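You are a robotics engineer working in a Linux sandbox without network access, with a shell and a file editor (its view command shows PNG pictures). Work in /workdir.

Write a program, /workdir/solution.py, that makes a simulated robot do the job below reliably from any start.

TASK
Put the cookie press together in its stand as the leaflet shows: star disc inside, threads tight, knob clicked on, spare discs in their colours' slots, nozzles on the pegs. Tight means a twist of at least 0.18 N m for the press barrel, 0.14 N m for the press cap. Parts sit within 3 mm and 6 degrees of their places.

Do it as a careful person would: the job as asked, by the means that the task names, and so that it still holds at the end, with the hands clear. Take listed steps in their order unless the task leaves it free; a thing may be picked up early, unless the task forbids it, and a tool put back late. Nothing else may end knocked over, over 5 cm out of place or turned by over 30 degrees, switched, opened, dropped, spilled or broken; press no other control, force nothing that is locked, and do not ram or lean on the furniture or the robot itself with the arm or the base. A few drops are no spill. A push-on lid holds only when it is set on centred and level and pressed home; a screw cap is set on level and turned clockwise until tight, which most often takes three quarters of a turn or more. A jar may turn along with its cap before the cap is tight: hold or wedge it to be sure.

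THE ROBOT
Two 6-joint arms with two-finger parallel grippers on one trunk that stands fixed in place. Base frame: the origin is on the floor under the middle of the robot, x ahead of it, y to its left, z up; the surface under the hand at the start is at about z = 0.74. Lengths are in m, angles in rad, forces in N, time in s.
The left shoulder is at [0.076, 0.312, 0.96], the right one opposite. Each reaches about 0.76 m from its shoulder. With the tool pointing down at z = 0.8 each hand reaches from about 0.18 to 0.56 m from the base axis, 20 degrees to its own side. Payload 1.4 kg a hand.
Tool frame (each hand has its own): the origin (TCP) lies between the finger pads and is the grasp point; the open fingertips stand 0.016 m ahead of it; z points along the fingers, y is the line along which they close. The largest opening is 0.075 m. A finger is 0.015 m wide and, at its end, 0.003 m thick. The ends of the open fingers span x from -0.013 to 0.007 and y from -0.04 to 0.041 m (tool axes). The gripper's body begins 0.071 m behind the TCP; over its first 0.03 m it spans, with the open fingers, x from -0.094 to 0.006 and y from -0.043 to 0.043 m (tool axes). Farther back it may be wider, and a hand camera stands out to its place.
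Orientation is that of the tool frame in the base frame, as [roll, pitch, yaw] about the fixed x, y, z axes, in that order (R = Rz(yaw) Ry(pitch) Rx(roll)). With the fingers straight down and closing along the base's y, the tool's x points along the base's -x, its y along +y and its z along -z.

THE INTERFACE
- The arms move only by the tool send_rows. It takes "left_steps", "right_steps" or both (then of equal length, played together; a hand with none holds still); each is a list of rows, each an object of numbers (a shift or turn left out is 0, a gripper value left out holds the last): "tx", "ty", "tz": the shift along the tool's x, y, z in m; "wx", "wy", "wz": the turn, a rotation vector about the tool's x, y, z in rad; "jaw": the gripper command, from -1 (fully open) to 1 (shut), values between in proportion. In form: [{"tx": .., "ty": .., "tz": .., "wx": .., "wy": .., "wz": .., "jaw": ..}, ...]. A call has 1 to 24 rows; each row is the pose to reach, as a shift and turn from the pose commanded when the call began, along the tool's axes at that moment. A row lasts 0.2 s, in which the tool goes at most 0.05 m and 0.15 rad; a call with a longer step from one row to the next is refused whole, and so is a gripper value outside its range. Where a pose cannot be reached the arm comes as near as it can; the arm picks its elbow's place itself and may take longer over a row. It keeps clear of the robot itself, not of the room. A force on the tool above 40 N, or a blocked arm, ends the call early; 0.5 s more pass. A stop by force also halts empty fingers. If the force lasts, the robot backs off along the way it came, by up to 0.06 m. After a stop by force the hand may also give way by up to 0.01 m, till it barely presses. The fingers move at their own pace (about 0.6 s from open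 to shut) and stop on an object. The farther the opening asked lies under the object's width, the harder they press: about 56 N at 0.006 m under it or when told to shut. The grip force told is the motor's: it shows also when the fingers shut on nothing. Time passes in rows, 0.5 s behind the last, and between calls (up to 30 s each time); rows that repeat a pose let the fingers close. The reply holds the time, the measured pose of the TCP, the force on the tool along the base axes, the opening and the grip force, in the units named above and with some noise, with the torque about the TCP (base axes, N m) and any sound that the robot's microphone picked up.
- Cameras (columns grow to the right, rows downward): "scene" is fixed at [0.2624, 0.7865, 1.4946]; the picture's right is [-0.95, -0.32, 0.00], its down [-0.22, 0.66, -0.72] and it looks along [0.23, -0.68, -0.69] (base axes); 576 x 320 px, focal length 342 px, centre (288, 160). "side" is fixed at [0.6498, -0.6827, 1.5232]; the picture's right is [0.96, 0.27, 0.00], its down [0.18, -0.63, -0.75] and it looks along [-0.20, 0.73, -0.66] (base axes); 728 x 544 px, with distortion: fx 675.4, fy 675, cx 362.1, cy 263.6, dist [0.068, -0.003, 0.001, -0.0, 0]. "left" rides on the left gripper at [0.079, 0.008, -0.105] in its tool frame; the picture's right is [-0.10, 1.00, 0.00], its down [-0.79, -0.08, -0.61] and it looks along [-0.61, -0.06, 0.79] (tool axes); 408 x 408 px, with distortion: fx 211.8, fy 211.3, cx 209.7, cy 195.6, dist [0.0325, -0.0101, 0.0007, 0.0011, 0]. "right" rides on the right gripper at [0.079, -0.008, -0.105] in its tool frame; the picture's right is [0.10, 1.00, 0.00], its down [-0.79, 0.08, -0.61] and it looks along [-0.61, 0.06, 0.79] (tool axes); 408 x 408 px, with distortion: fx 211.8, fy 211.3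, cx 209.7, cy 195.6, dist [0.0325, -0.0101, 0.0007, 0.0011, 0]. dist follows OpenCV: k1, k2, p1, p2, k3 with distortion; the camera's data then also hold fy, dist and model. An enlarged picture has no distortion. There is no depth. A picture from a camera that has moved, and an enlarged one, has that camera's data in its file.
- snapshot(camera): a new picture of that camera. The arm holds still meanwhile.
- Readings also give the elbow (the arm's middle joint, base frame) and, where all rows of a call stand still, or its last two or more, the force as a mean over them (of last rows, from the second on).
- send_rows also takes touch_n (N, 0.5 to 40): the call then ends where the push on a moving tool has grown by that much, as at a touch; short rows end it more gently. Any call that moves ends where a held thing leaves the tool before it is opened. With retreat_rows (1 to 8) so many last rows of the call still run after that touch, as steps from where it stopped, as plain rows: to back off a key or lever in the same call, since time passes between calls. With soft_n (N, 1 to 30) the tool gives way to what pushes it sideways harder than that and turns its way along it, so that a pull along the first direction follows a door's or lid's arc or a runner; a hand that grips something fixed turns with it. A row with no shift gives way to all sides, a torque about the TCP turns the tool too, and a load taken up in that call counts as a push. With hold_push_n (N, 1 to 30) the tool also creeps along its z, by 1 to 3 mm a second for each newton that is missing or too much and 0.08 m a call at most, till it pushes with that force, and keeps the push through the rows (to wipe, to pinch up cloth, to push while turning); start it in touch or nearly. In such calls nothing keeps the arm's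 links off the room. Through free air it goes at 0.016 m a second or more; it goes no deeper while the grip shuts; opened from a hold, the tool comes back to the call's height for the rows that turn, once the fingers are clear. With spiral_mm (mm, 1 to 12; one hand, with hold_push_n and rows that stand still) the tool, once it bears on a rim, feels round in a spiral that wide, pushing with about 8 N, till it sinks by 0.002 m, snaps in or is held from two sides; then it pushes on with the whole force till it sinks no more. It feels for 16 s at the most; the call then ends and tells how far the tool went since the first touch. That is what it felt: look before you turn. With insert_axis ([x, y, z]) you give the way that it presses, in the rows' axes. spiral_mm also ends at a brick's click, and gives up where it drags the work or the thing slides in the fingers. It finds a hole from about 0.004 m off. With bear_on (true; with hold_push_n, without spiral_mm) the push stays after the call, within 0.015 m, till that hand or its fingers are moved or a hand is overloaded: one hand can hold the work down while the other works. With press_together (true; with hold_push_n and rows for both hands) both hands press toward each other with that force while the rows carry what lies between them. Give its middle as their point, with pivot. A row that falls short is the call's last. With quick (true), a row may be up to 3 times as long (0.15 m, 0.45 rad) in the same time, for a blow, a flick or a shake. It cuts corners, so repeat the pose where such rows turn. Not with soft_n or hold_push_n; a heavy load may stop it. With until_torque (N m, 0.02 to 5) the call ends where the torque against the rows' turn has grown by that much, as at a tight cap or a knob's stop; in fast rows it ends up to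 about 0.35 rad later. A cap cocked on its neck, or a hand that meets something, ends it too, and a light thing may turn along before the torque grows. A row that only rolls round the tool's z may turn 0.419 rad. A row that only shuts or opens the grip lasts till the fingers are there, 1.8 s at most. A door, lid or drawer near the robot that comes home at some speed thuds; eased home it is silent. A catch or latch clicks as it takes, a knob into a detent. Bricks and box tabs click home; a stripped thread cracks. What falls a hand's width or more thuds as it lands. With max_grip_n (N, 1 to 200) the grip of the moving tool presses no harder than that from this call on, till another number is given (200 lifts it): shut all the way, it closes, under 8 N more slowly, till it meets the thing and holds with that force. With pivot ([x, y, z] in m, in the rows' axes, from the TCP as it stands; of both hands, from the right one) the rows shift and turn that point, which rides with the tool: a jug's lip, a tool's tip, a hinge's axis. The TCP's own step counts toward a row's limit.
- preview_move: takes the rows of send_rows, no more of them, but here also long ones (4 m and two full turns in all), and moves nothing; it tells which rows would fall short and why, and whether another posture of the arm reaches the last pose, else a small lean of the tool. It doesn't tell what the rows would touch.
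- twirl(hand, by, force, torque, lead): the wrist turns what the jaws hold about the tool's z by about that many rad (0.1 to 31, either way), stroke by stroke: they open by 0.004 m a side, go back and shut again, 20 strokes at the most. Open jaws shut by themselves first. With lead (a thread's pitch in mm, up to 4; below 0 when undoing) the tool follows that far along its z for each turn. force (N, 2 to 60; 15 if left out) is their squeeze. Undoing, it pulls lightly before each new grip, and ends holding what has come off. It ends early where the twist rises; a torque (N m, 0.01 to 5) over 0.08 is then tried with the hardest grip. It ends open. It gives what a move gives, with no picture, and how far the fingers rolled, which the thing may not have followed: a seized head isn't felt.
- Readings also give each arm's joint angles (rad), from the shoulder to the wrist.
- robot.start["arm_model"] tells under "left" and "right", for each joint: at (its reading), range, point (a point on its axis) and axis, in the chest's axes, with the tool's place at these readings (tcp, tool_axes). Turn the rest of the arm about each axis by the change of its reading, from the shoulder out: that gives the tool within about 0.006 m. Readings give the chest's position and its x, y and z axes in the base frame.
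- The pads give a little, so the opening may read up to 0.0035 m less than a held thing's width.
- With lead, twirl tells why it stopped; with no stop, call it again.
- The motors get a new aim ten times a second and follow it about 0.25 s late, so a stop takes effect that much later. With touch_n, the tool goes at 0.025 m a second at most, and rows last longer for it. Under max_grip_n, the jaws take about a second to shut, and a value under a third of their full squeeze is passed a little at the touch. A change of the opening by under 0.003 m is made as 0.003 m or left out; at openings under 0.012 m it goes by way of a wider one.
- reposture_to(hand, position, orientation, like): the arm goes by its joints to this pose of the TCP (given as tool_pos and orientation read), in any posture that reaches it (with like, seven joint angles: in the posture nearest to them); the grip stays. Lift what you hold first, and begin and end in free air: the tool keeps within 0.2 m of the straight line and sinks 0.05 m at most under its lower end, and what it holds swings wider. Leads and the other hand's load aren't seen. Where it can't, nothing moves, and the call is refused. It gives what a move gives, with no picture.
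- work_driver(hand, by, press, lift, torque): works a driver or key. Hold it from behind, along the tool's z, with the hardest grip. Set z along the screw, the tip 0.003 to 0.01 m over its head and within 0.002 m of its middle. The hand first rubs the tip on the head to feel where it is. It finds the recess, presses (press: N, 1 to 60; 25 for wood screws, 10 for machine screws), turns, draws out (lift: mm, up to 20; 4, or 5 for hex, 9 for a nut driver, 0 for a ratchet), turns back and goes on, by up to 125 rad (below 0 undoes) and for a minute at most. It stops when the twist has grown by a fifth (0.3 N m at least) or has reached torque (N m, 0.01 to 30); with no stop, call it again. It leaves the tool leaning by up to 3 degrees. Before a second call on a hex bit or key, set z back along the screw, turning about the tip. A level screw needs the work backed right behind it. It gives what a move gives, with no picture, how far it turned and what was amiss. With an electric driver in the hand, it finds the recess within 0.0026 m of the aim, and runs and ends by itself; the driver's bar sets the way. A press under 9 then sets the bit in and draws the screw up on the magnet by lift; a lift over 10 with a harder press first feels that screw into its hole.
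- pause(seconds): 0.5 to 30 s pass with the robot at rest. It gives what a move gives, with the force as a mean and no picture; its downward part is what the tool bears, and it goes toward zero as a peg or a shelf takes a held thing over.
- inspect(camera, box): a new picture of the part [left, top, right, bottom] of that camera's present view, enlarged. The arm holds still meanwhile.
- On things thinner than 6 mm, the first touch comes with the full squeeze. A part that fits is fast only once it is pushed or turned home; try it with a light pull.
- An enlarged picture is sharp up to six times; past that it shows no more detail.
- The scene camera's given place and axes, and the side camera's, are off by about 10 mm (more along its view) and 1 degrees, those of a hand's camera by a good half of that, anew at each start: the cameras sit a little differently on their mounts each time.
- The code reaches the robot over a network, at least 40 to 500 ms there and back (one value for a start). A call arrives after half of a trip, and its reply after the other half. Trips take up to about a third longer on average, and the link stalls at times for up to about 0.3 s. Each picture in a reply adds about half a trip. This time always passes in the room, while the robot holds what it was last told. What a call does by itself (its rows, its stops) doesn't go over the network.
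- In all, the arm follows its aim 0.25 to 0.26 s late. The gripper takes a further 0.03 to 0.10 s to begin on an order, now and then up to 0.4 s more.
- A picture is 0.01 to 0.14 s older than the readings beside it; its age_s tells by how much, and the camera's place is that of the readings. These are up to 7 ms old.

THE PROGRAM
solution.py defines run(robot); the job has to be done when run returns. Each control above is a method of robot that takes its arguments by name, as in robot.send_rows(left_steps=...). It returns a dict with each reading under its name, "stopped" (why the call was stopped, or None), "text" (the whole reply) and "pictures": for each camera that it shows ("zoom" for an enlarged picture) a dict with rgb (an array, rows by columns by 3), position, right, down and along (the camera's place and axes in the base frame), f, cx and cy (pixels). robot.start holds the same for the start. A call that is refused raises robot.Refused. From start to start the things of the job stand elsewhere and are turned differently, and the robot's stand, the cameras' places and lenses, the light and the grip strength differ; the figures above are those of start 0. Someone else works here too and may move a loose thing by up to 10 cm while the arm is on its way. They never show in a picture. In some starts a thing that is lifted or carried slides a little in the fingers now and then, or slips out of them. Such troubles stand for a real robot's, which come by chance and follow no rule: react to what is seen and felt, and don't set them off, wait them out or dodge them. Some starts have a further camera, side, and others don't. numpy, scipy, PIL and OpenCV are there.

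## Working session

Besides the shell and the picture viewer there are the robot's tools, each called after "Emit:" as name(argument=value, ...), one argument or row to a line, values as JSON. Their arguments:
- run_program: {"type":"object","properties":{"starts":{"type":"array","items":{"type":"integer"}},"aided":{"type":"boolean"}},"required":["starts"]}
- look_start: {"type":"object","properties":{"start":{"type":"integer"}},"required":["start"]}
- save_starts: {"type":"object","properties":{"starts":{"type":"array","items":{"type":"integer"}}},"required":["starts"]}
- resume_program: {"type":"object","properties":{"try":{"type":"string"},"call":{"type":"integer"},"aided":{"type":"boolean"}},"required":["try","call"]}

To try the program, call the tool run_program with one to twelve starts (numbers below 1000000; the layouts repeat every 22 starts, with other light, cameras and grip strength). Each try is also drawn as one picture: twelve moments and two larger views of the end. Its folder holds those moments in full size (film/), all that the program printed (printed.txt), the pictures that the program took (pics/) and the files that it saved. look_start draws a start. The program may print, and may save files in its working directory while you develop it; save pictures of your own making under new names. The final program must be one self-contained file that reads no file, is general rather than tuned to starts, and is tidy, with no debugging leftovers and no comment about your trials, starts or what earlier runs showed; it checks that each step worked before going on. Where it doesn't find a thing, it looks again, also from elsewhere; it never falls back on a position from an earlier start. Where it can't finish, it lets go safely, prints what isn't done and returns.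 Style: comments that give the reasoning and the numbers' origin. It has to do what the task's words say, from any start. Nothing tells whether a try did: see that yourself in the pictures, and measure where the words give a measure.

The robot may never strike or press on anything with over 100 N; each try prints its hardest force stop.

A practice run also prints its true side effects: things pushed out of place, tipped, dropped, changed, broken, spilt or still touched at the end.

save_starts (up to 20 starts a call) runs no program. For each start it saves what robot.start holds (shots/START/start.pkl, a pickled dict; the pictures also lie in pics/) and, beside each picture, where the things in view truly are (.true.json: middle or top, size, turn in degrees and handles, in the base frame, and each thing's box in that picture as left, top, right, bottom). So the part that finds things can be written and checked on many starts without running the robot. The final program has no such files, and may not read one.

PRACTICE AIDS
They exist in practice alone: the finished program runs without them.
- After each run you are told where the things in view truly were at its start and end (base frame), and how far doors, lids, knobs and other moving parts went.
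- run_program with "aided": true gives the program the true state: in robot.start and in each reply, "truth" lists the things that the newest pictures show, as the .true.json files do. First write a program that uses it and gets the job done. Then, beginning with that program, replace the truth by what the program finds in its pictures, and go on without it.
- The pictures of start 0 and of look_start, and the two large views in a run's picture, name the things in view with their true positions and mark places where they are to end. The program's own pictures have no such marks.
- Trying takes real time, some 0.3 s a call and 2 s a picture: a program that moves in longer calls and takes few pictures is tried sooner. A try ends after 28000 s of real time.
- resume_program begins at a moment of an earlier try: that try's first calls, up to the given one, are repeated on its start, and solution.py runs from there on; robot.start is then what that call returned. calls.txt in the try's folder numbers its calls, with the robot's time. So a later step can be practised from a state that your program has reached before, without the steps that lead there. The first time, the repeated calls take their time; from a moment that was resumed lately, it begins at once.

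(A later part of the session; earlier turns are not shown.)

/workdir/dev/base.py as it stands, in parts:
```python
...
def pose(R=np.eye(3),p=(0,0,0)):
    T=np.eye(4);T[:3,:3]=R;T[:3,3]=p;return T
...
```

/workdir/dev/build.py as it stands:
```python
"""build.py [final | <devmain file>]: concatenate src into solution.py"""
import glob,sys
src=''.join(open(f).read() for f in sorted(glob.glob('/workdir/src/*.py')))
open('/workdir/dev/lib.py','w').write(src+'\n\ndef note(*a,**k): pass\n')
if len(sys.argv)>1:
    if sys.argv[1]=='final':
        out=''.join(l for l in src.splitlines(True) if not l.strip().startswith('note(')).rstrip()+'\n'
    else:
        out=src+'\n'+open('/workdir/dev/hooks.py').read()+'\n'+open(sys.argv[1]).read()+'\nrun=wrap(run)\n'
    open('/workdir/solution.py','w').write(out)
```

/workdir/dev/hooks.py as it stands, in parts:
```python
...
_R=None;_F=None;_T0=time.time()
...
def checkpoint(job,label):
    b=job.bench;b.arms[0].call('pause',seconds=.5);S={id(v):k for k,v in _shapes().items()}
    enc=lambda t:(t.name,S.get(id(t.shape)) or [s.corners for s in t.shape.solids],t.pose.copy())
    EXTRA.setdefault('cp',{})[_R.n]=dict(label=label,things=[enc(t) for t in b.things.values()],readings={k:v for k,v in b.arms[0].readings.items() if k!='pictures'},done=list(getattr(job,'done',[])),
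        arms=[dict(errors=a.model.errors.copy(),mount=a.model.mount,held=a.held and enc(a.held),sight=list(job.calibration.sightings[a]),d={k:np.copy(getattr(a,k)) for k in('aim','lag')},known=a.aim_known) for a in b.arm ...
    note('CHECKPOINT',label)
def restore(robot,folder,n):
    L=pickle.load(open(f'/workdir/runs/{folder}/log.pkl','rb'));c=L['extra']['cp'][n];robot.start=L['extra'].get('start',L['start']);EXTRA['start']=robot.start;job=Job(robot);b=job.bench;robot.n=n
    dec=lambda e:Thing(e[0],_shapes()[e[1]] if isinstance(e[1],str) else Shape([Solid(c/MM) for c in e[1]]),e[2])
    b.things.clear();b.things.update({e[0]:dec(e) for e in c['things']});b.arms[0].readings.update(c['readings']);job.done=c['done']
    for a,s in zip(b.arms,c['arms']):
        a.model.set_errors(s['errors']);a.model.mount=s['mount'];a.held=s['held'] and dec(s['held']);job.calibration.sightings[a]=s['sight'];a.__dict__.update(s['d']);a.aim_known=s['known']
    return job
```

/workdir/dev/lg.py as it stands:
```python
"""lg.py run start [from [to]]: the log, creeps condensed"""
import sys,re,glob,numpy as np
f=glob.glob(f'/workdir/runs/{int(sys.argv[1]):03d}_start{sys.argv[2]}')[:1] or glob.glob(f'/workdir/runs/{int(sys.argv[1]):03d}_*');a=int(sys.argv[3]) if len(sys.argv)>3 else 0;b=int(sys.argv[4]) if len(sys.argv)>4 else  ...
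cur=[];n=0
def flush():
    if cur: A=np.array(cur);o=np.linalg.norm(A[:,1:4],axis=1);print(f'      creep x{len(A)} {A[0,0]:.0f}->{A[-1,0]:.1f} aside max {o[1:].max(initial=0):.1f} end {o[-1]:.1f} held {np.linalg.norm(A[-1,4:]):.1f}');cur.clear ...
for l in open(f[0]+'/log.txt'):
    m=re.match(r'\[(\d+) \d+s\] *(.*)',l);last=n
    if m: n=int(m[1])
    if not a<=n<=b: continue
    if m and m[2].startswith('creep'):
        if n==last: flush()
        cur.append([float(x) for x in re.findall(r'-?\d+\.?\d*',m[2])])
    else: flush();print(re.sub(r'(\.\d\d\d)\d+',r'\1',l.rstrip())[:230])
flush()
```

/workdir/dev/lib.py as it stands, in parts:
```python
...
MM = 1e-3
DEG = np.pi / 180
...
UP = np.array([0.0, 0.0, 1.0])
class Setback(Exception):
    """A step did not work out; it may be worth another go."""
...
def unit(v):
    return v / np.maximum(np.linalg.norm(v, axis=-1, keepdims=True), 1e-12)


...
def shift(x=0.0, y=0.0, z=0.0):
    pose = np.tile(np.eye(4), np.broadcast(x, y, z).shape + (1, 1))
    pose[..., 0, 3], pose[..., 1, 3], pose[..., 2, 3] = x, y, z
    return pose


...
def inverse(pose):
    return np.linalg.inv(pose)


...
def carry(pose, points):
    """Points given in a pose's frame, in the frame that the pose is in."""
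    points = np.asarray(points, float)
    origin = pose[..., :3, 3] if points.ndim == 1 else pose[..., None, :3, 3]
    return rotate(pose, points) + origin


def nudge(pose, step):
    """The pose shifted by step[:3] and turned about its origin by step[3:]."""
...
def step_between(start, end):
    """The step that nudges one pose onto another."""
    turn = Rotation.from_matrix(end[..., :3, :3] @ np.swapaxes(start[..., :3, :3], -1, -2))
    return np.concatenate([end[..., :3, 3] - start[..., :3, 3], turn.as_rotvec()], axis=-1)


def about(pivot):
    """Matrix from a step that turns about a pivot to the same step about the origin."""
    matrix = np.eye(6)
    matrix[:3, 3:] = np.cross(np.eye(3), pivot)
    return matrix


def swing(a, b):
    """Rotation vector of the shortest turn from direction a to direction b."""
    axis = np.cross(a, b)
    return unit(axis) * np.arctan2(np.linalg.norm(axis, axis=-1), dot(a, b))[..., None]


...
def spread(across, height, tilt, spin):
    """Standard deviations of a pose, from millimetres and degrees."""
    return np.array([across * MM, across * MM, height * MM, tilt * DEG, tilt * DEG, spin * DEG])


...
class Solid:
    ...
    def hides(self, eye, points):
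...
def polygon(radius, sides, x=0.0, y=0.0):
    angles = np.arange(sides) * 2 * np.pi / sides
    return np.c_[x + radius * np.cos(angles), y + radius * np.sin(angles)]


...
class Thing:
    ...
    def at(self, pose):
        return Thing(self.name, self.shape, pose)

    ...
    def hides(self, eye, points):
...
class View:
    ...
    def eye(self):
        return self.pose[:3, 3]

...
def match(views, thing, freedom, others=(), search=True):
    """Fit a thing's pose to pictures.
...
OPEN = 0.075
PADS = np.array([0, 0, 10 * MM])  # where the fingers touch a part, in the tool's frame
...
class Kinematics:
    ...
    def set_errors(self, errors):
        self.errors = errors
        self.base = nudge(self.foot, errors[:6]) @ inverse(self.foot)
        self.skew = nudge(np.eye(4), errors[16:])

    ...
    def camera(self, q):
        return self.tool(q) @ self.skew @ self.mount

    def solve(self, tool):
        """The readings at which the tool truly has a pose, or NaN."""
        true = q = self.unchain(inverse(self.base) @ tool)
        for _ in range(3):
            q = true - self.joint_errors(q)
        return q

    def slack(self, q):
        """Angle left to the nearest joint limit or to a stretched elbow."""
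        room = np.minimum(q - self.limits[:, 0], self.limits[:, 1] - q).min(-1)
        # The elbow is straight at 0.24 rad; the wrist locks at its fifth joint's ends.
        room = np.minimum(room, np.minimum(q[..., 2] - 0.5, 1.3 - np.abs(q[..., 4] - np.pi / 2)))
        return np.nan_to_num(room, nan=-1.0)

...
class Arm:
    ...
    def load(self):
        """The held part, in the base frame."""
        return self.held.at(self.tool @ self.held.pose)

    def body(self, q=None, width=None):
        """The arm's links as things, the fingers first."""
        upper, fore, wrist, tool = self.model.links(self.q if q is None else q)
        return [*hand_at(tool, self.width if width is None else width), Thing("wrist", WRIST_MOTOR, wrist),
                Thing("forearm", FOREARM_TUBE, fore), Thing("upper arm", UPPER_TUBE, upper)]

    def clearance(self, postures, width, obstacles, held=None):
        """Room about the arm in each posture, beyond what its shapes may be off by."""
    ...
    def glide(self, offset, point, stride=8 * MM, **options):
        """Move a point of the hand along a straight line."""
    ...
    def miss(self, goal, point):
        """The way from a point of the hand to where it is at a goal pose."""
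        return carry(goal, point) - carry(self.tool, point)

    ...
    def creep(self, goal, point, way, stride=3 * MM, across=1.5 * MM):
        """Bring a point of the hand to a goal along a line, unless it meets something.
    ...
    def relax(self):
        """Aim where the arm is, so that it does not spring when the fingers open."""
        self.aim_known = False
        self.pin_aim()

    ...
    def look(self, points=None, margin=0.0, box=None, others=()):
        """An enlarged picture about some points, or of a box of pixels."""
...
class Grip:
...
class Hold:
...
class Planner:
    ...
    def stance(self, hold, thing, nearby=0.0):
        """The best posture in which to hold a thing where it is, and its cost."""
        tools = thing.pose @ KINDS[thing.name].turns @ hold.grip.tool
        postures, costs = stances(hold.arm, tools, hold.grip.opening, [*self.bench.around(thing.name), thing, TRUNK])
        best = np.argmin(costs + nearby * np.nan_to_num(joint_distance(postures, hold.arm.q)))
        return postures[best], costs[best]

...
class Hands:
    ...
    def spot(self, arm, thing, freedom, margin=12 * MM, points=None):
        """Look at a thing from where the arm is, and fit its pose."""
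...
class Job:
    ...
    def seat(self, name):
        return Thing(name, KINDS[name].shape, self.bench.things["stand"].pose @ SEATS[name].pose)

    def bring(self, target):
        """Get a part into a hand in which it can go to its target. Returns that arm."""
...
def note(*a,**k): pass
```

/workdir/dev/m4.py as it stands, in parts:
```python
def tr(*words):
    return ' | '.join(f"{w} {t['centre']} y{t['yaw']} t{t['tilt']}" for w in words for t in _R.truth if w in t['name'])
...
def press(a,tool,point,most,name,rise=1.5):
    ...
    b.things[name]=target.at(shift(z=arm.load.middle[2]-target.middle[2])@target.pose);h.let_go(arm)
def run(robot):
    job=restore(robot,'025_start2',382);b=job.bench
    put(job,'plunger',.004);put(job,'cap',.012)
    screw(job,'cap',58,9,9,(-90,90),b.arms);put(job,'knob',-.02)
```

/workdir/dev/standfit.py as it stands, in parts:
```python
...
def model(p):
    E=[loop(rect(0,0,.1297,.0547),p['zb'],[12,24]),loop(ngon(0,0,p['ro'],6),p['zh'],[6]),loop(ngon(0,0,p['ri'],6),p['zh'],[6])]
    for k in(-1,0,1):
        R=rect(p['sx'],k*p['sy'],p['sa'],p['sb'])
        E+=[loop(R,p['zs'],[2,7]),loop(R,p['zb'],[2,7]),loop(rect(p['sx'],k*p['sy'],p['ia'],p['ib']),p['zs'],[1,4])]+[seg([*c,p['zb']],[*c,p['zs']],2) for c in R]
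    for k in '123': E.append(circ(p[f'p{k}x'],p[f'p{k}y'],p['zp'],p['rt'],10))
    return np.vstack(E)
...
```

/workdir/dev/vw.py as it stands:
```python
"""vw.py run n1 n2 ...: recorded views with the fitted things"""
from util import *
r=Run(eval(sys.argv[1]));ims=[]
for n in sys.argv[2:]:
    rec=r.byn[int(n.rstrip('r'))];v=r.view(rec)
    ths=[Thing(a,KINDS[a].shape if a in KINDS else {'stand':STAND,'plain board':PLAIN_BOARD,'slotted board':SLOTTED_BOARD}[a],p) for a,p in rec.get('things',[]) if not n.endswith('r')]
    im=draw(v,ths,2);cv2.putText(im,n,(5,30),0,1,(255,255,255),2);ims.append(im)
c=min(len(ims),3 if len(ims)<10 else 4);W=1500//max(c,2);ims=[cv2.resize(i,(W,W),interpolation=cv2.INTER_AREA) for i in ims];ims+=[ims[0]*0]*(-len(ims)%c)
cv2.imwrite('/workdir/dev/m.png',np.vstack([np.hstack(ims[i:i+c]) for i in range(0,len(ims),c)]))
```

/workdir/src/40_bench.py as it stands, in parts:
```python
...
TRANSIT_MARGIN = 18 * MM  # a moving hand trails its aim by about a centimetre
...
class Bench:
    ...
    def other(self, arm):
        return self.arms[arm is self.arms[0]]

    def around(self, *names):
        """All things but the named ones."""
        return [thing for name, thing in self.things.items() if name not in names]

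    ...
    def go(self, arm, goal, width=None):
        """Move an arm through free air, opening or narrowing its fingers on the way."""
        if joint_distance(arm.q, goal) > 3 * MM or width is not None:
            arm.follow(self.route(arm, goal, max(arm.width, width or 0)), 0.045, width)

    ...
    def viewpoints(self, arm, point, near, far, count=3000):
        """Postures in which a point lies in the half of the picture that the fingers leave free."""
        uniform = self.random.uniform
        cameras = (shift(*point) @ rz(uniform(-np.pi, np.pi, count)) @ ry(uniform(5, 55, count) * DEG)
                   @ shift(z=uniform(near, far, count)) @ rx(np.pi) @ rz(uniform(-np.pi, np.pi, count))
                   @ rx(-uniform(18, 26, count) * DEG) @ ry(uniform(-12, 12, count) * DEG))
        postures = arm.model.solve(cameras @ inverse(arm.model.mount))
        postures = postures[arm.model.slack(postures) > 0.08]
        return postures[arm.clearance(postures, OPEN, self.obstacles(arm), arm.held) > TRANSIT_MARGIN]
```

View /workdir/dev/m1.png

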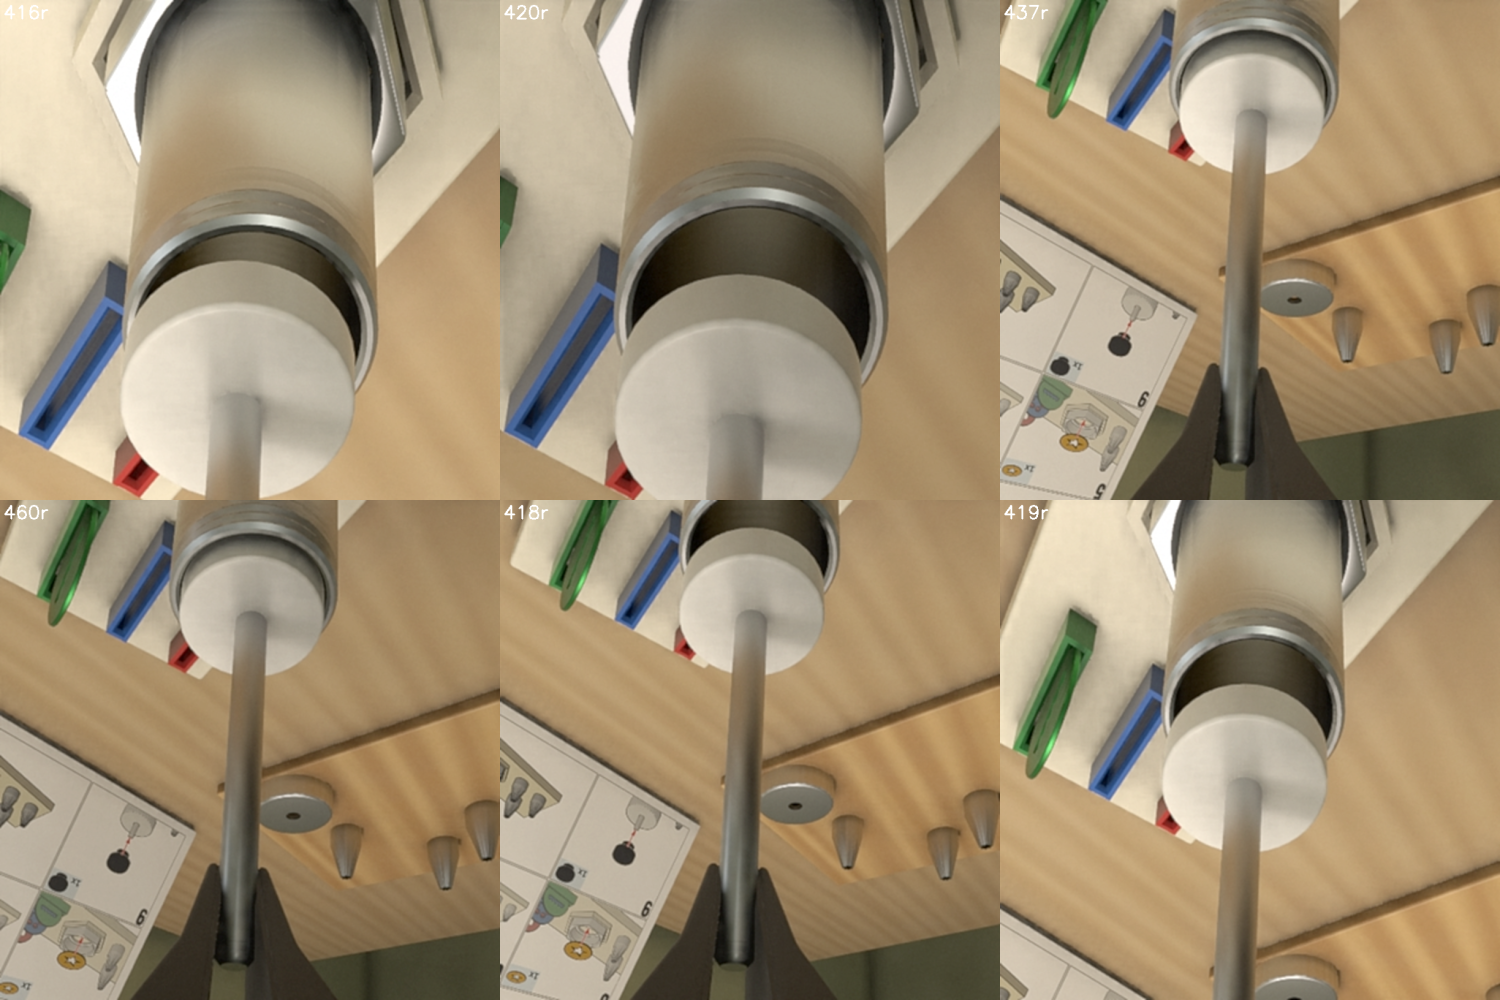

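View /workdir/dev/m.png

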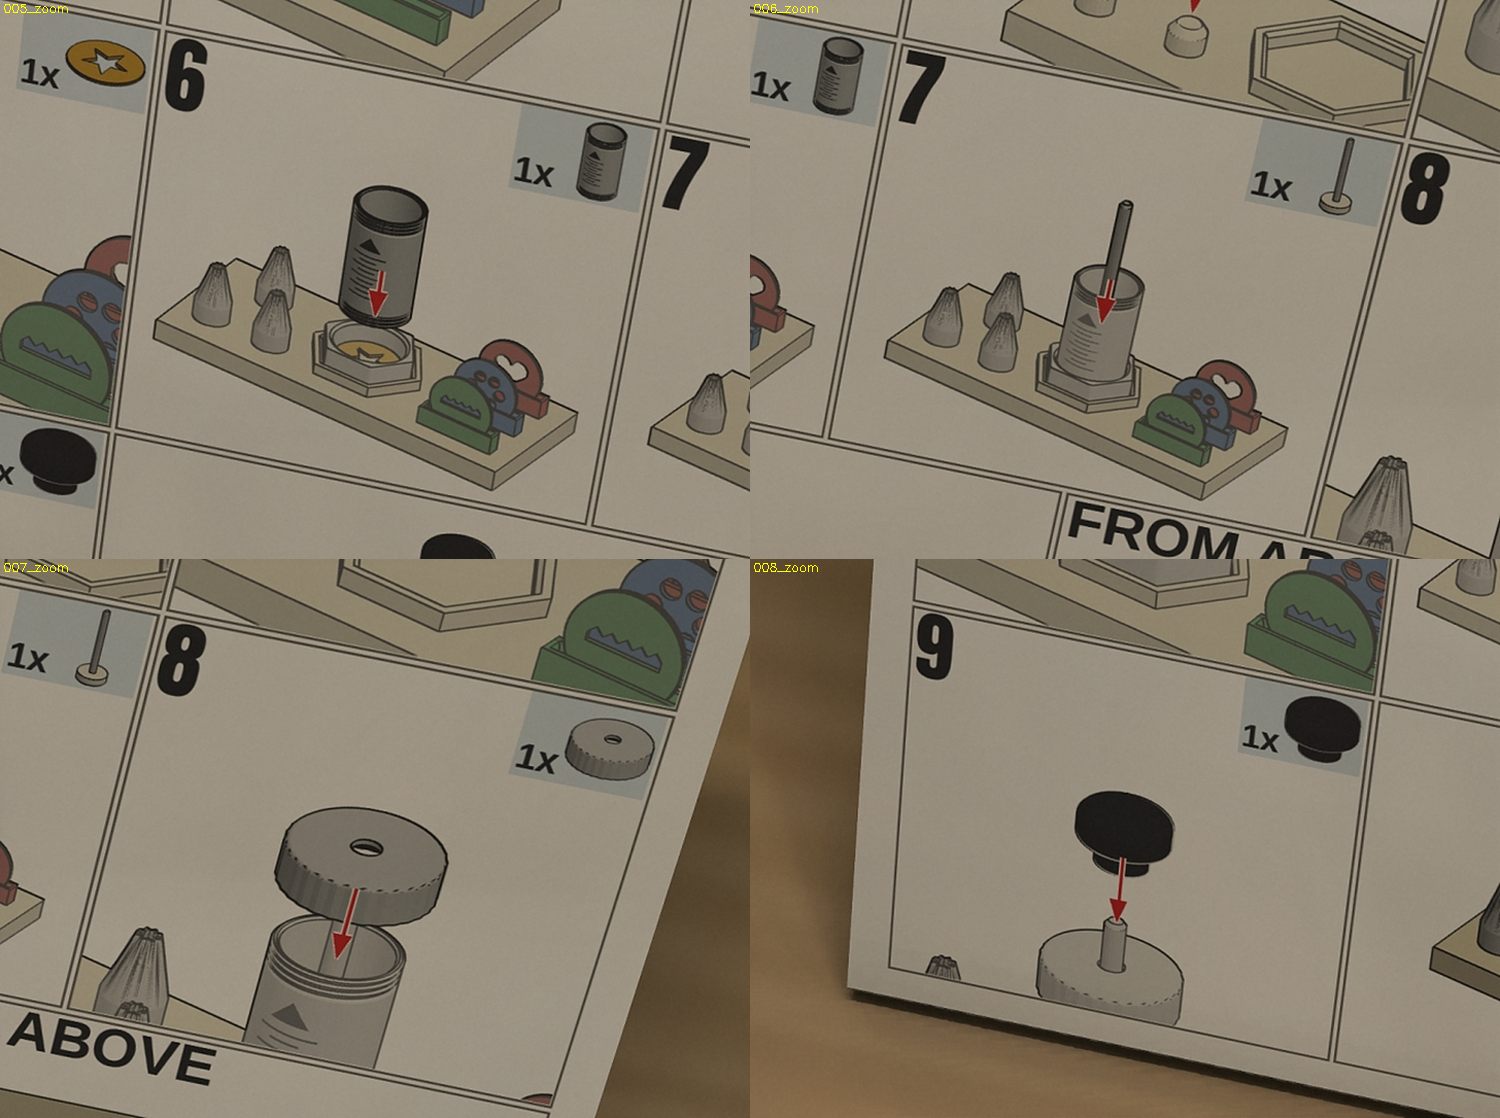

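```bash
cd /workdir; cat dev/pt.py; python3 - <<'E'
import re
s=open('dev/m4.py').read()
s=s[:s.index('def run(robot)')]
s+='''
def watch(job,arm,point,postures):
    b=job.bench;helper=b.other(arm);Q=b.viewpoints(helper,point,.2,.32,8000)
    links=[l for q in postures for l in arm.body(q)]
    Q=Q[helper.clearance(Q,OPEN,links)>TRANSIT_MARGIN]
    eyes=helper.model.camera(Q)[:,:3,3];own=unit(arm.model.camera(arm.q)[:3,3]-point);e=unit(eyes-point)
    merit=np.abs(np.cross(e,own)[:,2])+.3*helper.model.slack(Q).clip(0,.3)-np.linalg.norm(eyes-point,axis=1)
    probe=point+np.c_[polygon(.025,8),np.zeros(8)]
    for i in np.argsort(-merit)[:60]:
        if not any(l.hides(eyes[i],probe).any() for l in links): b.go(helper,Q[i]);note('watch',e[i],own,len(Q));return
    raise Setback('no view')
def register(job,arm,point):
    st=job.bench.things['stand'];arm.model.set_errors(arm.model.errors)
    f=job.hands.spot(arm,st,about(point-st.middle)*spread(2.5,2,.4,.6),.09,point[None])
    if f.score>.4: arm.model.base=st.pose@inverse(f.thing.pose)@arm.model.base
def stereo(job,thing,freedom,points=None):
    b=job.bench;V=[a.look(thing.corners if points is None else points,.006,others=b.other(a).body()) for a in b.arms]
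    oth=[*b.around(thing.name),*[a.load for a in b.arms if a.held and a.held.name!=thing.name]]
    f=match(V,thing,freedom,oth);_R.views[-2].setdefault('things',[]).append((thing.name,f.thing.pose))
    note('stereo',thing.name,f.score,f.count,step_between(thing.pose,f.thing.pose)/spread(1,1,1,1),thing=f.thing);return f.thing
def align(job,a,target,entry,guides):
    b=job.bench;st=b.things['stand']
    for k in range(4):
        for x in b.arms: register(job,x,st.middle)
        goal=target
        for g in guides:
            t=stereo(job,b.things[g],spread(1,1,1,.1));mouth=np.r_[target.pose[:2,3],target.pose[2,3]+entry]
            goal=target.at(shift(*(carry(t.pose@inverse(b.things[g].pose),mouth)-mouth))@target.pose)
        t=stereo(job,a.load,spread(2,2,2,.1));a.held=t.at(inverse(a.tool)@t.pose)
        tilt=swing(a.load.axis,UP);note('tilt',tilt/DEG,'off',(goal.pose[:3,3]-a.load.pose[:3,3])/MM,tr(target.name,'barrel'))
        P=nudge(a.load.pose,np.r_[goal.pose[:3,3]-a.load.pose[:3,3],tilt]);tool=P@inverse(a.held.pose);point=a.held.pose[:3,3]
        if np.linalg.norm(tilt)>1.2*DEG and k<2: b.go(a,a.model.solve(shift(z=entry+.015)@tool))
        elif np.linalg.norm(a.miss(tool,point)[:2])<.6*MM and k: break
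        a.creep(shift(z=entry+2*MM)@tool,point,-UP,8*MM,.6*MM)
    return tool,point
def run(robot):
    job=restore(robot,'026_start2',438);b=job.bench;a=b.arms[1];target=job.seat('plunger')
    a.relax();a.glide(.02*UP,PADS)
    watch(job,a,target.pose[:3,3]+.07*UP,[a.q,a.model.solve(shift(z=-.1)@a.tool)])
    tool,point=align(job,a,target,.085,['barrel'])
    for k in range(6):
        left=a.creep(shift(z=-6*MM)@tool,point,-UP,2*MM,2*MM)-6*MM;note('left',left)
        t=stereo(job,b.things['barrel'],spread(1,1,2,.1));p=stereo(job,a.load,spread(2,2,2,.1));note('rel',step_between(np.eye(4),inverse(t.pose)@p.pose)/spread(1,1,1,1),tr('plunger','barrel'))
        if left<.01: break
        press(a,tool,point,24,'plunger',3)
        t=stereo(job,b.things['barrel'],spread(1,1,2,.1));p=stereo(job,a.load,spread(2,2,2,.1));note('rel',step_between(np.eye(4),inverse(t.pose)@p.pose)/spread(1,1,1,1),tr('plunger','barrel'))
        break
    checkpoint(job,'plunger down')
'''
open('dev/m5.py','w').write(s)
E
sed -i 's/ry(uniform(5, 55, count) \* DEG)/ry(uniform(5, 65, count) * DEG)/' src/40_bench.py; python3 dev/build.py dev/m5.py
```

```text
from util import *
SH={'ring':'RING','disc':'DISC','nozzle':'NOZZLE','barrel':'BARREL','plunger':'PLUNGER','cap':'CAP','knob':'KNOB'}
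def true_thing(t,off=(0,0,0)):
    k=t['name'].split()[-1]
    if k=='stand': return Thing('stand',STAND,shift(*off)@shift(*t['centre'][:2],TABLE)@rz(t['yaw']*DEG))
    if k not in SH: return None
    s=getattr(lib,SH[k])
    R=rz(t['yaw']*DEG)@rx(t['tilt']*DEG)
    return Thing(t['name'],s,shift(*off)@shift(*t['centre'])@R@shift(*-s.middle))
def hough(v,th,rs,zs,side=None):
    gx,gy,g=v.slopes;a=np.linspace(0,2*np.pi,120,endpoint=False)
    e=carry(inverse(th.pose),v.eye)
    if side: a=np.arctan2(e[1],e[0])+np.linspace(-1.1,1.1,60)+(np.pi if side<0 else 0)
    R,Z,A=np.meshgrid(rs,zs,a);P=np.stack([R*np.cos(A),R*np.sin(A),Z],-1).reshape(-1,3)*MM;Tn=np.stack([-np.sin(A),np.cos(A),0*A],-1).reshape(-1,3)
    u=v.project(carry(th.pose,P));t=unit(v.project(carry(th.pose,P+1e-5*Tn))-u)
    u=u.astype(np.float32).reshape(len(zs),-1,2);t=t.reshape(len(zs),-1,2)
    X,Y=(cv2.remap(k,u[...,0],u[...,1],1) for k in(gx,gy))
    s=(np.abs(X*t[...,1]-Y*t[...,0])-np.abs(X*t[...,0]+Y*t[...,1])).clip(0)**.6
    return s.reshape(R.shape).mean(2)
def grid(im,r0,z1,k):
    im=im.copy()
    for r in range(int(r0),int(r0+im.shape[1]/k)+1):
        x=int((r-r0)*k);cv2.line(im,(x,0),(x,im.shape[0] if r%5==0 else 6),(110,110,110),1)
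        if r%5==0: cv2.putText(im,str(r),(x+2,20),0,.45,(255,255,255))
    for z in range(int(z1-im.shape[0]/k),int(z1)+1):
        y=int((z1-z)*k);cv2.line(im,(0,y),(im.shape[1] if z%5==0 else 6,y),(110,110,110),1)
        if z%5==0: cv2.putText(im,str(z),(8,y-2),0,.45,(255,255,255))
    return im
def hmap(vs,ths,r0,r1,z0,z1,side=None,k=16):
    rs=np.arange(r0,r1,.125)+.0625;zs=np.arange(z1,z0,-.125)-.0625
    H=[hough(v,t,rs,zs,side) for v,t in zip(vs,ths)];H=[(h/h.max())**1.5*255 for h in H]
    im=np.dstack([H[0],H[-1],H[0]]).astype(np.uint8)
    return grid(cv2.resize(im,None,fx=k/8,fy=k/8),r0,z1,k)
def section(v,th,r,z0,z1,k=16):
    e=carry(inverse(th.pose),v.eye);s=unit(np.cross(UP,e));R,Z=np.meshgrid(np.arange(-r,r,1/k),np.arange(z1,z0,-1/k))
    u=v.project(carry(th.pose,((R[...,None]*s+Z[...,None]*UP)*MM).reshape(-1,3))).reshape(*R.shape,2).astype(np.float32)
    im=cv2.remap(v.rgb[...,::-1].copy(),u[...,0],u[...,1],cv2.INTER_CUBIC).astype(float);m=np.median(im,(0,1));im=(128+(im-m)*2.5).clip(0,255).astype(np.uint8)
    return grid(im,-r,z1,k)
def fitted(r,n,T,fr=None):
    v=r.view(n);t=[t for t in T if t.get('centre')==v.rec['tag'][1]][0];th=true_thing(t,(-.015,-.006,0))
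    m=match([v],th,spread(5,.7,.5,6) if fr is None else fr);m=match([v],m.thing,spread(2,.3,.5,2),search=False)
    print(n,t['name'],round(m.score,2),m.count,step_between(th.pose,m.thing.pose)/spread(1,1,1,1));return v,m.thing
def recal(r):
    b=Bench(Fake(r.start));b.things['stand']=Thing('stand',STAND,r.extra['stand'].copy());c=Calibration(b)
    for a in b.arms:
        rec=[v for v in r.views if v['side']==a.side][-1];a.model.mount=rec['mount'];c.sightings[a]=r.extra['sight'][a.side]
    return b,c
def pans(r):
    out=[]
    for rec in r.views:
        if rec['tag']=='pan':
            last=[v for v in r.views if v['side']==rec['side']][-1];a=r.arms[rec['side']];a.model.mount=last['mount'];a.model.set_errors(r.extra['errors'][a.side] if 'errors' in r.extra else last['errors'])
            out.append(r.view(rec,False))
    return out
def to_mine(r):
    st=true_thing([t for t in r.extra['T'] if 'stand' in t['name']][0]);return r.extra['stand']@inverse(st.pose)
def closeups(r,word):
    out=[]
    for t in r.extra['T']:
        vs=[r.view(rec) for rec in r.views if isinstance(rec['tag'],tuple) and rec['tag'][1]==t.get('centre') and word in t['name']]
        if not vs: continue
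        ths=[true_thing({**t,'yaw':y}) for y in (range(0,360,20) if 5<t['tilt']<175 and 'disc' not in t['name'] else [t['yaw']])]
        m=max((match(vs,th.at(to_mine(r)@th.pose),spread(4,1.5,1.5,7)) for th in ths),key=lambda m:m.score)
        ms=[match([v],m.thing,spread(1.5,1,.5,1)) for v in vs];print(r.no,t['name'],t['tilt'],round(m.score,2),[round(float(m.score),2) for m in ms],(m.thing.middle-carry(to_mine(r),t['centre']))*1000,(ms[0].thing.middle-ms[1].thing.middle)*1000)
        out.append((vs,[m.thing for m in ms]))
    return out
def bundle(make,P,data,rounds=4,freedom=spread(3,3,1,1),prior=2.):
    """data: list of [view, pose, others]"""
    keys=list(P);P0=dict(P)
    for it in range(rounds):
        S=make(**P);Ss=[make(**{**P,k:P[k]+.002}) for k in keys];N=np.eye(len(keys))/prior**2;g=np.array([P0[k]-P[k] for k in keys])/prior**2;sc=[]
        for d in data:
            v,pose,others=d;m=match([v],Thing('x',S,pose),freedom,others,search=it==0);d[1]=pose=m.thing.pose;sc.append(m.score)
            if m.count<10: continue
            e=carry(inverse(pose),v.eye);p=S.outline(e)[0];ps=[s.outline(e)[0] for s in Ss]
            if any(len(x)!=len(p) for x in ps): continue
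            t=Trace(v,m.thing,others);sh=v.shows(carry(pose,p),[m.thing,*others]);b=np.hypot(.6,.25e-3*t.scale)
            A=np.stack([dot(v.project(carry(pose,x[sh]))-t.pixels,t.across)/.002 for x in ps],1)/b;B=np.einsum('ni,nij->nj',t.across,t.rates)*freedom/b
            o=t.offsets((4 if it<2 else 2.5)*max(1,b))/b;f=np.isfinite(o);A,B,o=A[f],B[f],o[f];w=.25/(1+(o/(3 if it<2 else 1.5))**2)**2
            Bi=np.linalg.inv(B.T*w@B+np.eye(6));C=A.T*w@B;N+=A.T*w@A-C@Bi@C.T;g+=A.T@(w*o)-C@Bi@(B.T@(w*o))
        st=np.linalg.solve(N,g);P={k:P[k]+s for k,s in zip(keys,st)};print(it,round(np.mean(sc),3),end=' ')
    print({k:f'{P[k]:.2f}~{s:.2f}' for k,s in zip(keys,np.sqrt(np.diag(np.linalg.inv(N))))});return P
```

Emit:
resume_program(
  try="026_start2",
  call=438,
  aided=true,
)

```text
start 2: the program ran to its end; ended at 678 s after 197 calls; force stops 0; side effects: press plunger is still touched; picture: runs/027_start2/film.png
truly, at the start (base frame, m): cookie press stand middle [0.438, 0.05, 0.756], turned 15.0 degrees; six-sided press ring middle [0.473, 0.301, 0.76], turned 95.0 degrees; star disc middle [0.451, -0.26, 0.761], turned 102.0 degrees; heart disc middle [0.501, -0.264, 0.773], turned 82.0 degrees; flower disc middle [0.58, -0.275, 0.773], turned 82.0 degrees; bar disc middle [0.541, -0.269, 0.773], turned 82.0 degrees; press plunger middle [0.624, -0.146, 0.806], turned 73.0 degrees; icing nozzle middle [0.48, 0.369, 0.771], turned -22.0 degrees; icing nozzle middle [0.58, 0.34, 0.771], turned 65.0 degrees; icing nozzle middle [0.525, 0.404, 0.771], turned 83.0 degrees; press barrel middle [0.622, 0.409, 0.774], turned 163.0 degrees; press cap middle [0.583, 0.272, 0.758], turned -86.0 degrees; press knob middle [0.614,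 -0.302, 0.763], turned 90.0 degrees; plain drying board middle [0.537, 0.352, 0.745], turned -97.0 degrees; striped tea towel middle [0.57, -0.43, 0.763], its own corners [[0.57, -0.462, 0.741], [0.68, -0.37, 0.749], [0.567, -0.375, 0.779], [0.414, -0.519, 0.741]], 21% lying open; slotted drying board middle [0.528, -0.212, 0.752], turned -98.0 degrees
truly, at the end (base frame, m): cookie press stand middle [0.438, 0.05, 0.756], turned 15.0 degrees; six-sided press ring middle [0.427, 0.04, 0.776], turned 73.0 degrees; heart disc middle [0.501, -0.264, 0.774], turned 82.0 degrees; flower disc middle [0.58, -0.275, 0.774], turned 82.0 degrees; bar disc middle [0.527, 0.04, 0.781], turned 15.0 degrees; press plunger middle [0.429, 0.042, 0.828], turned 106.0 degrees; icing nozzle middle [0.48, 0.369, 0.771], turned -22.0 degrees; icing nozzle middle [0.58, 0.34, 0.771], turned 66.0 degrees; icing nozzle middle [0.525, 0.404, 0.771], turned 83.0 degrees; press barrel middle [0.428, 0.041, 0.814], turned 155.0 degrees; press cap middle [0.583, 0.272, 0.758], turned -86.0 degrees; press knob middle [0.614, -0.302, 0.763], turned 90.0 degrees; plain drying board middle [0.537, 0.352, 0.745], turned -97.0 degrees; slotted drying board middle [0.528, -0.212, 0.752], turned -98.0 degrees; cookie press leaflet middle [0.779, 0.064, 0.873], turned -92.0 degrees
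```

```bash
cd /workdir; python3 dev/lg.py 27 2 | cut -c1-200
```

```text
[441 534s] watch [-0.7 0.5 0.4] [-0.4 -0.5 0.8] 350
[442 534s] spot stand 0.816 222 [-2. -1.1 0.7 0.1 0.3 -0.1]
[443 534s] spot stand 0.832 138 [-0.5 -0.5 0.2 -0.1 -0.1 -0. ]
[445 534s] stereo barrel 0.384 233 [ 0.6 -0.3 2.4 -1. 1.2 0. ]
[447 534s] stereo plunger 0.808 230 [ 0.2 0.2 -0.6 0.7 -0.7 -0. ]
[447 534s] tilt [-1.9 1.7 0. ] off [ 7. 5.5 -92.2] plunger [0.432, 0.044, 0.915] y105.0 t2 | barrel [0.432, 0.045, 0.82] y155.0 t1
      creep x14 4->-1.7 aside max 5.0 end 3.1 held 0.9
[463 548s] spot stand 0.782 221 [-1.6 -1. 0.5 0.1 0.2 -0. ]
[464 548s] spot stand 0.777 145 [-1.1 0.1 -0.2 -0.1 -0.1 0. ]
[466 548s] stereo barrel 0.532 245 [ 0. -2.5 0.5 -0.8 0.2 0. ]
[468 548s] stereo plunger 0.817 231 [-0. 0.1 0.2 0.2 -0. -0. ]
[468 548s] tilt [ 1.2 -1.3 0. ] off [ -1. -1.2 -87.6] plunger [0.441, 0.052, 0.908] y105.0 t2 | barrel [0.436, 0.047, 0.813] y155.0 t5
      creep x13 2->0.7 aside max 3.5 end 1.6 held 0.0
[483 562s] spot stand 0.763 221 [-1.7 -0.8 0.6 0.1 0.2 -0.1]
[484 562s] spot stand 0.785 137 [-1.2 -0.4 0.2 -0.1 -0. 0. ]
[486 562s] stereo barrel 0.514 244 [-1.1 0.5 2.5 0.5 1.5 -0. ]
[488 562s] stereo plunger 0.780 229 [-0.1 -0.2 0. 0.1 -0.2 -0. ]
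[488 562s] tilt [-0.9 1. 0. ] off [ 0.2 0. -85.5] plunger [0.438, 0.049, 0.908] y105.0 t1 | barrel [0.434, 0.045, 0.813] y155.0 t8
      creep x103 92->89.2 aside max 6.1 end 5.8 held 3.8
[591 650s] left 0.083
[593 650s] stereo barrel 0.641 231 [-6.1 -6.5 1.2 -7. 7.3 -0. ]
[595 650s] stereo plunger 0.787 227 [ 0.8 1. 0.8 0.2 -0.1 0. ]
[595 650s] rel [ 1.6 1. 86.7 -4.1 -14.1 89.6] plunger [0.441, 0.053, 0.907] y106.0 t3 | barrel [0.437, 0.048, 0.813] y155.0 t11
[597 652s] push 0 at [ 0.6 -0.7 83.6] [ 0.5 -0.6 -0. ] F [-3.5 -2.3 -1.7] plunger [0.442, 0.054, 0.907] y106.0 t1 | barrel [0.437, 0.048, 0.813] y155.0 t12
[599 654s] push 3 at [-0.3 -0.9 83.1] [ 0.3 -0.4 0. ] F [-0.5 -0.3 2.6] plunger [0.442, 0.054, 0.907] y106.0 t1 | barrel [0.436, 0.048, 0.813] y155.0 t11
[601 655s] push 3 at [-0.3 -0.6 83. ] [ 0.3 -0.4 0. ] F [1.7 0.9 3. ] plunger [0.442, 0.054, 0.907] y106.0 t1 | barrel [0.436, 0.048, 0.813] y155.0 t11
[603 656s] push 6 at [ 1.1 1. 81.4] [ 0.4 -0.4 0.1] F [-2.6 -2.5 3.4] plunger [0.444, 0.056, 0.906] y106.0 t1 | barrel [0.437, 0.049, 0.813] y155.0 t13
[605 657s] push 6 at [ 2.2 1.2 81.2] [ 0.6 -0.5 0. ] F [-0.2 0.5 5.2] plunger [0.444, 0.056, 0.906] y106.0 t1 | barrel [0.438, 0.049, 0.813] y155.0 t13
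[607 659s] push 9 at [ 2. 2.1 78.8] [ 0.6 -0.5 0.1] F [0.4 0.7 6.4] plunger [0.445, 0.057, 0.904] y106.0 t1 | barrel [0.438, 0.05, 0.812] y155.0 t15
[609 660s] push 9 at [ 3.4 4.3 78.2] [ 0.9 -0.8 0.1] F [1.1 2.1 8.8] plunger [0.447, 0.058, 0.904] y106.0 t1 | barrel [0.439, 0.051, 0.812] y155.0 t16
[611 661s] push 12 at [ 3.4 5.2 75.5] [ 0.8 -0.7 0.2] F [1.4 1.9 9.9] plunger [0.448, 0.06, 0.902] y106.0 t2 | barrel [0.44, 0.052, 0.812] y154.0 t18
[613 662s] push 12 at [ 4.3 4.6 72.9] [ 0.9 -0.8 0.1] F [-1.5 -1.1 10.4] plunger [0.448, 0.06, 0.9] y106.0 t2 | barrel [0.44, 0.052, 0.812] y154.0 t18
[615 663s] push 12 at [ 4.8 5.5 72.6] [ 1. -0.9 0.2] F [ 1.2 1.3 13.1] plunger [0.448, 0.06, 0.9] y106.0 t2 | barrel [0.44, 0.052, 0.812] y154.0 t18
[617 665s] push 15 at [ 2.8 5. 71.4] [ 0.9 -0.8 0.2] F [ 0.5 1.1 14.2] plunger [0.448, 0.06, 0.9] y106.0 t2 | barrel [0.44, 0.052, 0.812] y154.0 t18
[619 666s] push 15 at [ 3.8 5.4 71.3] [ 1. -0.9 0.2] F [ 0.9 0.9 16.5] plunger [0.449, 0.06, 0.9] y106.0 t2 | barrel [0.441, 0.052, 0.812] y154.0 t18
[621 667s] push 18 at [ 2.6 5. 69.6] [ 0.9 -0.7 0.3] F [-3.5 -2.5 15.8] plunger [0.449, 0.06, 0.899] y106.0 t2 | barrel [0.441, 0.052, 0.812] y154.0 t18
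[623 668s] push 18 at [ 2.8 4.6 69.4] [ 0.8 -0.7 0.2] F [-0.7 -1. 16.5] plunger [0.448, 0.06, 0.899] y106.0 t2 | barrel [0.44, 0.052, 0.812] y154.0 t18
[625 670s] push 21 at [ 1.5 3.9 65.5] [ 0.7 -0.4 0.3] F [ 0.5 0.6 20. ] plunger [0.449, 0.06, 0.898] y106.0 t2 | barrel [0.441, 0.053, 0.812] y154.0 t19
[627 671s] push 21 at [-21.3 -17.7 22. ] [-4.1 4.6 0.2] F [-0.1 -0.1 9.5] plunger [0.429, 0.042, 0.849] y106.0 t5 | barrel [0.426, 0.039, 0.813] y155.0 t0
[629 673s] push 20 at [-19.8 -16.6 -1.2] [-3.2 3.7 0.1] F [ 0.9 1.6 18.4] plunger [0.429, 0.042, 0.828] y106.0 t4 | barrel [0.428, 0.041, 0.813] y155.0 t3
[632 676s] stereo barrel 0.409 293 [-0.2 -2.7 0.7 -1.1 0.7 -0. ]
[634 676s] stereo plunger 0.404 112 [-3.4 -1.9 -0.8 -1.9 2.7 -0. ]
[634 676s] rel [-15.2 -6. 4.7 2.7 6. 90. ] plunger [0.429, 0.042, 0.828] y106.0 t4 | barrel [0.428, 0.041, 0.814] y155.0 t3
[635 678s] CHECKPOINT plunger down
[635 678s] real 332 in calls 271
```

```bash
cd /workdir/dev; python3 vw.py 27 444r 446r 465r 592r 631r 633r
```

```text
(no output)
```

View /workdir/dev/m.png

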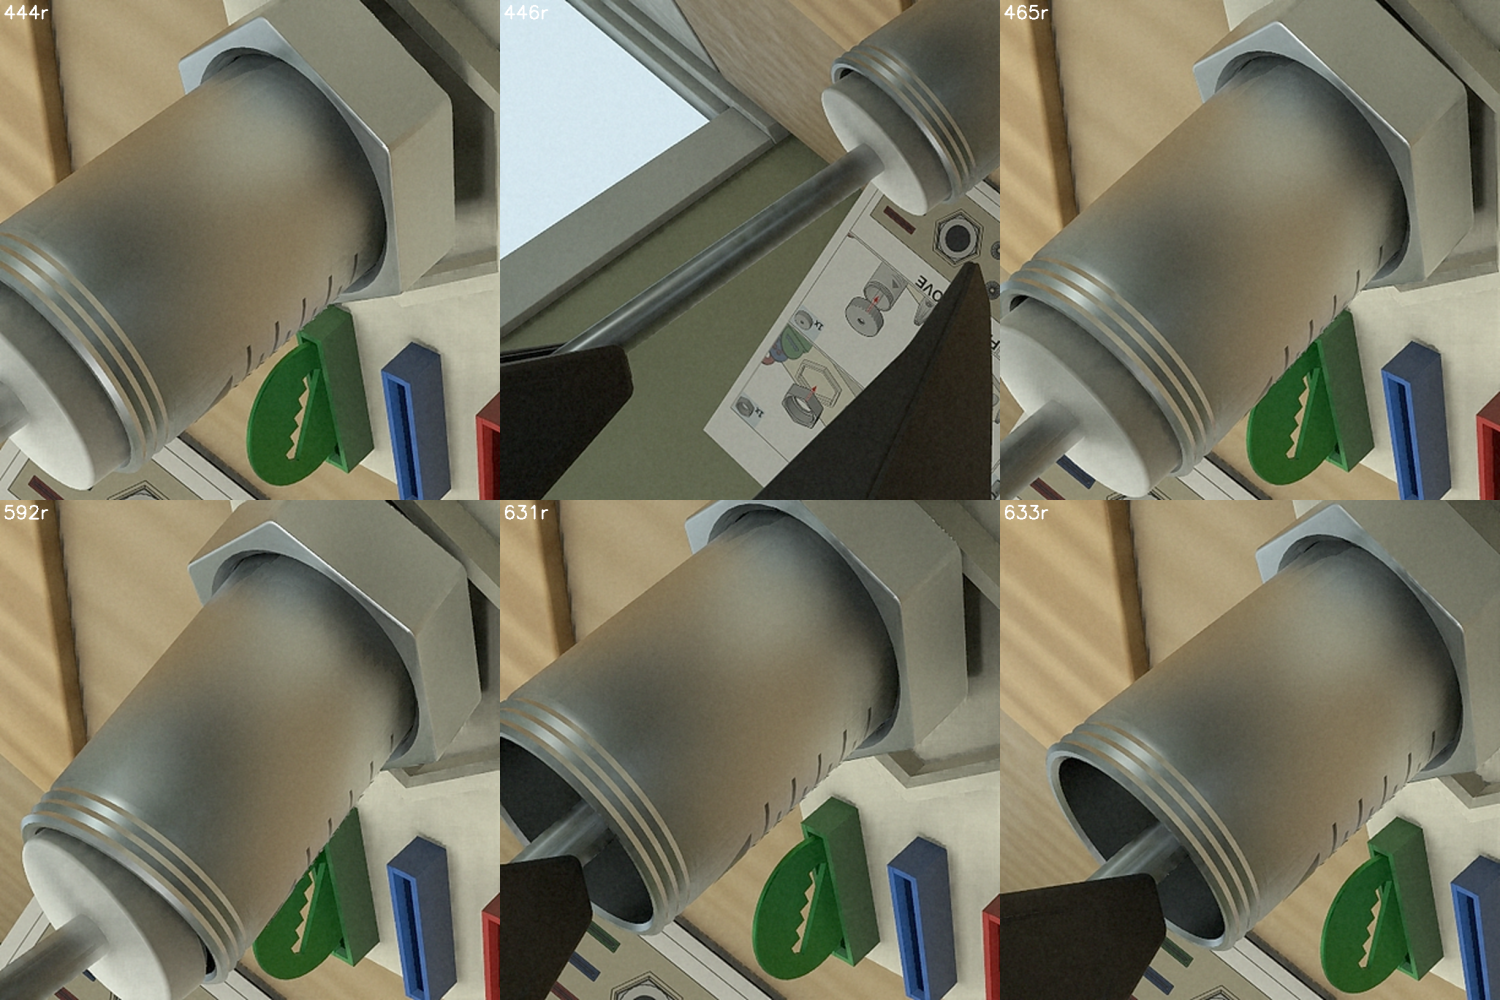

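```bash
cd /workdir; python3 - <<'E'
s=open('dev/m5.py').read()
s=s[:s.index('def run(robot)')]
s+='''def run(robot):
    job=restore(robot,'025_start2',382);b=job.bench;target=job.seat('plunger');h=job.hands
    a=job.bring(target)
    q,_=job.planner.stance(Hold(a,Grip(inverse(a.held.pose),a.width)),target);b.go(a,a.model.solve(shift(z=.103)@a.model.tool(q)))
    watch(job,a,target.pose[:3,3]+.07*UP,[a.q,a.model.solve(shift(z=-.1)@a.tool)]);checkpoint(job,'over barrel')
    tool,point=align(job,a,target,.085,['barrel']);checkpoint(job,'aligned')
    def rel():
        t=stereo(job,b.things['barrel'],spread(1,1,2,.1));p=stereo(job,a.load,spread(2,2,2,.1));note('REL',(p.pose[:3,3]-carry(t.pose,(0,0,.085)))/MM,swing(t.axis,p.axis)/DEG,tr('plunger','barrel'))
    for d in (2,4,7,12,91):
        left=a.creep(shift(z=(85-d)*MM)@tool,point,-UP,2*MM if d<20 else 4*MM,1.2*MM if d<20 else 3*MM);note('left',left);rel()
        if left>.002: break
    if left>.01:
        checkpoint(job,'stalled');press(a,tool,point,30,'plunger',2);rel()
    checkpoint(job,'plunger down')
'''
open('dev/m5.py','w').write(s)
E
python3 dev/build.py dev/m5.py
```

```text
(no output)
```

Emit:
resume_program(
  try="025_start2",
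  call=382,
  aided=true,
)

```text
start 2: the program ran to its end; ended at 541 s after 89 calls; force stops 0; side effects: press plunger is still touched; picture: runs/028_start2/film.png
truly, at the start (base frame, m): cookie press stand middle [0.438, 0.05, 0.756], turned 15.0 degrees; six-sided press ring middle [0.473, 0.301, 0.76], turned 95.0 degrees; star disc middle [0.451, -0.26, 0.761], turned 102.0 degrees; heart disc middle [0.501, -0.264, 0.773], turned 82.0 degrees; flower disc middle [0.58, -0.275, 0.773], turned 82.0 degrees; bar disc middle [0.541, -0.269, 0.773], turned 82.0 degrees; press plunger middle [0.624, -0.146, 0.806], turned 73.0 degrees; icing nozzle middle [0.48, 0.369, 0.771], turned -22.0 degrees; icing nozzle middle [0.58, 0.34, 0.771], turned 65.0 degrees; icing nozzle middle [0.525, 0.404, 0.771], turned 83.0 degrees; press barrel middle [0.622, 0.409, 0.774], turned 163.0 degrees; press cap middle [0.583, 0.272, 0.758], turned -86.0 degrees; press knob middle [0.614, -0.302, 0.763], turned 90.0 degrees; plain drying board middle [0.537, 0.352, 0.745], turned -97.0 degrees; striped tea towel middle [0.57, -0.43, 0.763], its own corners [[0.57, -0.462, 0.741], [0.68, -0.37, 0.749], [0.567, -0.375, 0.779], [0.414, -0.519, 0.741]], 21% lying open; slotted drying board middle [0.528, -0.212, 0.752], turned -98.0 degrees
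truly, at the end (base frame, m): cookie press stand middle [0.438, 0.05, 0.756], turned 15.0 degrees; six-sided press ring middle [0.438, 0.05, 0.768], turned 72.0 degrees; heart disc middle [0.501, -0.264, 0.774], turned 82.0 degrees; flower disc middle [0.58, -0.275, 0.774], turned 82.0 degrees; bar disc middle [0.527, 0.04, 0.781], turned 14.0 degrees; press plunger middle [0.437, 0.049, 0.9], turned 106.0 degrees; icing nozzle middle [0.48, 0.369, 0.771], turned -22.0 degrees; icing nozzle middle [0.58, 0.34, 0.771], turned 66.0 degrees; icing nozzle middle [0.525, 0.404, 0.771], turned 83.0 degrees; press barrel middle [0.438, 0.05, 0.805], turned 155.0 degrees; press cap middle [0.583, 0.272, 0.758], turned -86.0 degrees; press knob middle [0.614, -0.302, 0.763], turned 90.0 degrees; plain drying board middle [0.537, 0.352, 0.745], turned -97.0 degrees; slotted drying board middle [0.528, -0.212, 0.752], turned -98.0 degrees; cookie press leaflet middle [0.779, 0.064, 0.873], turned -92.0 degrees
```

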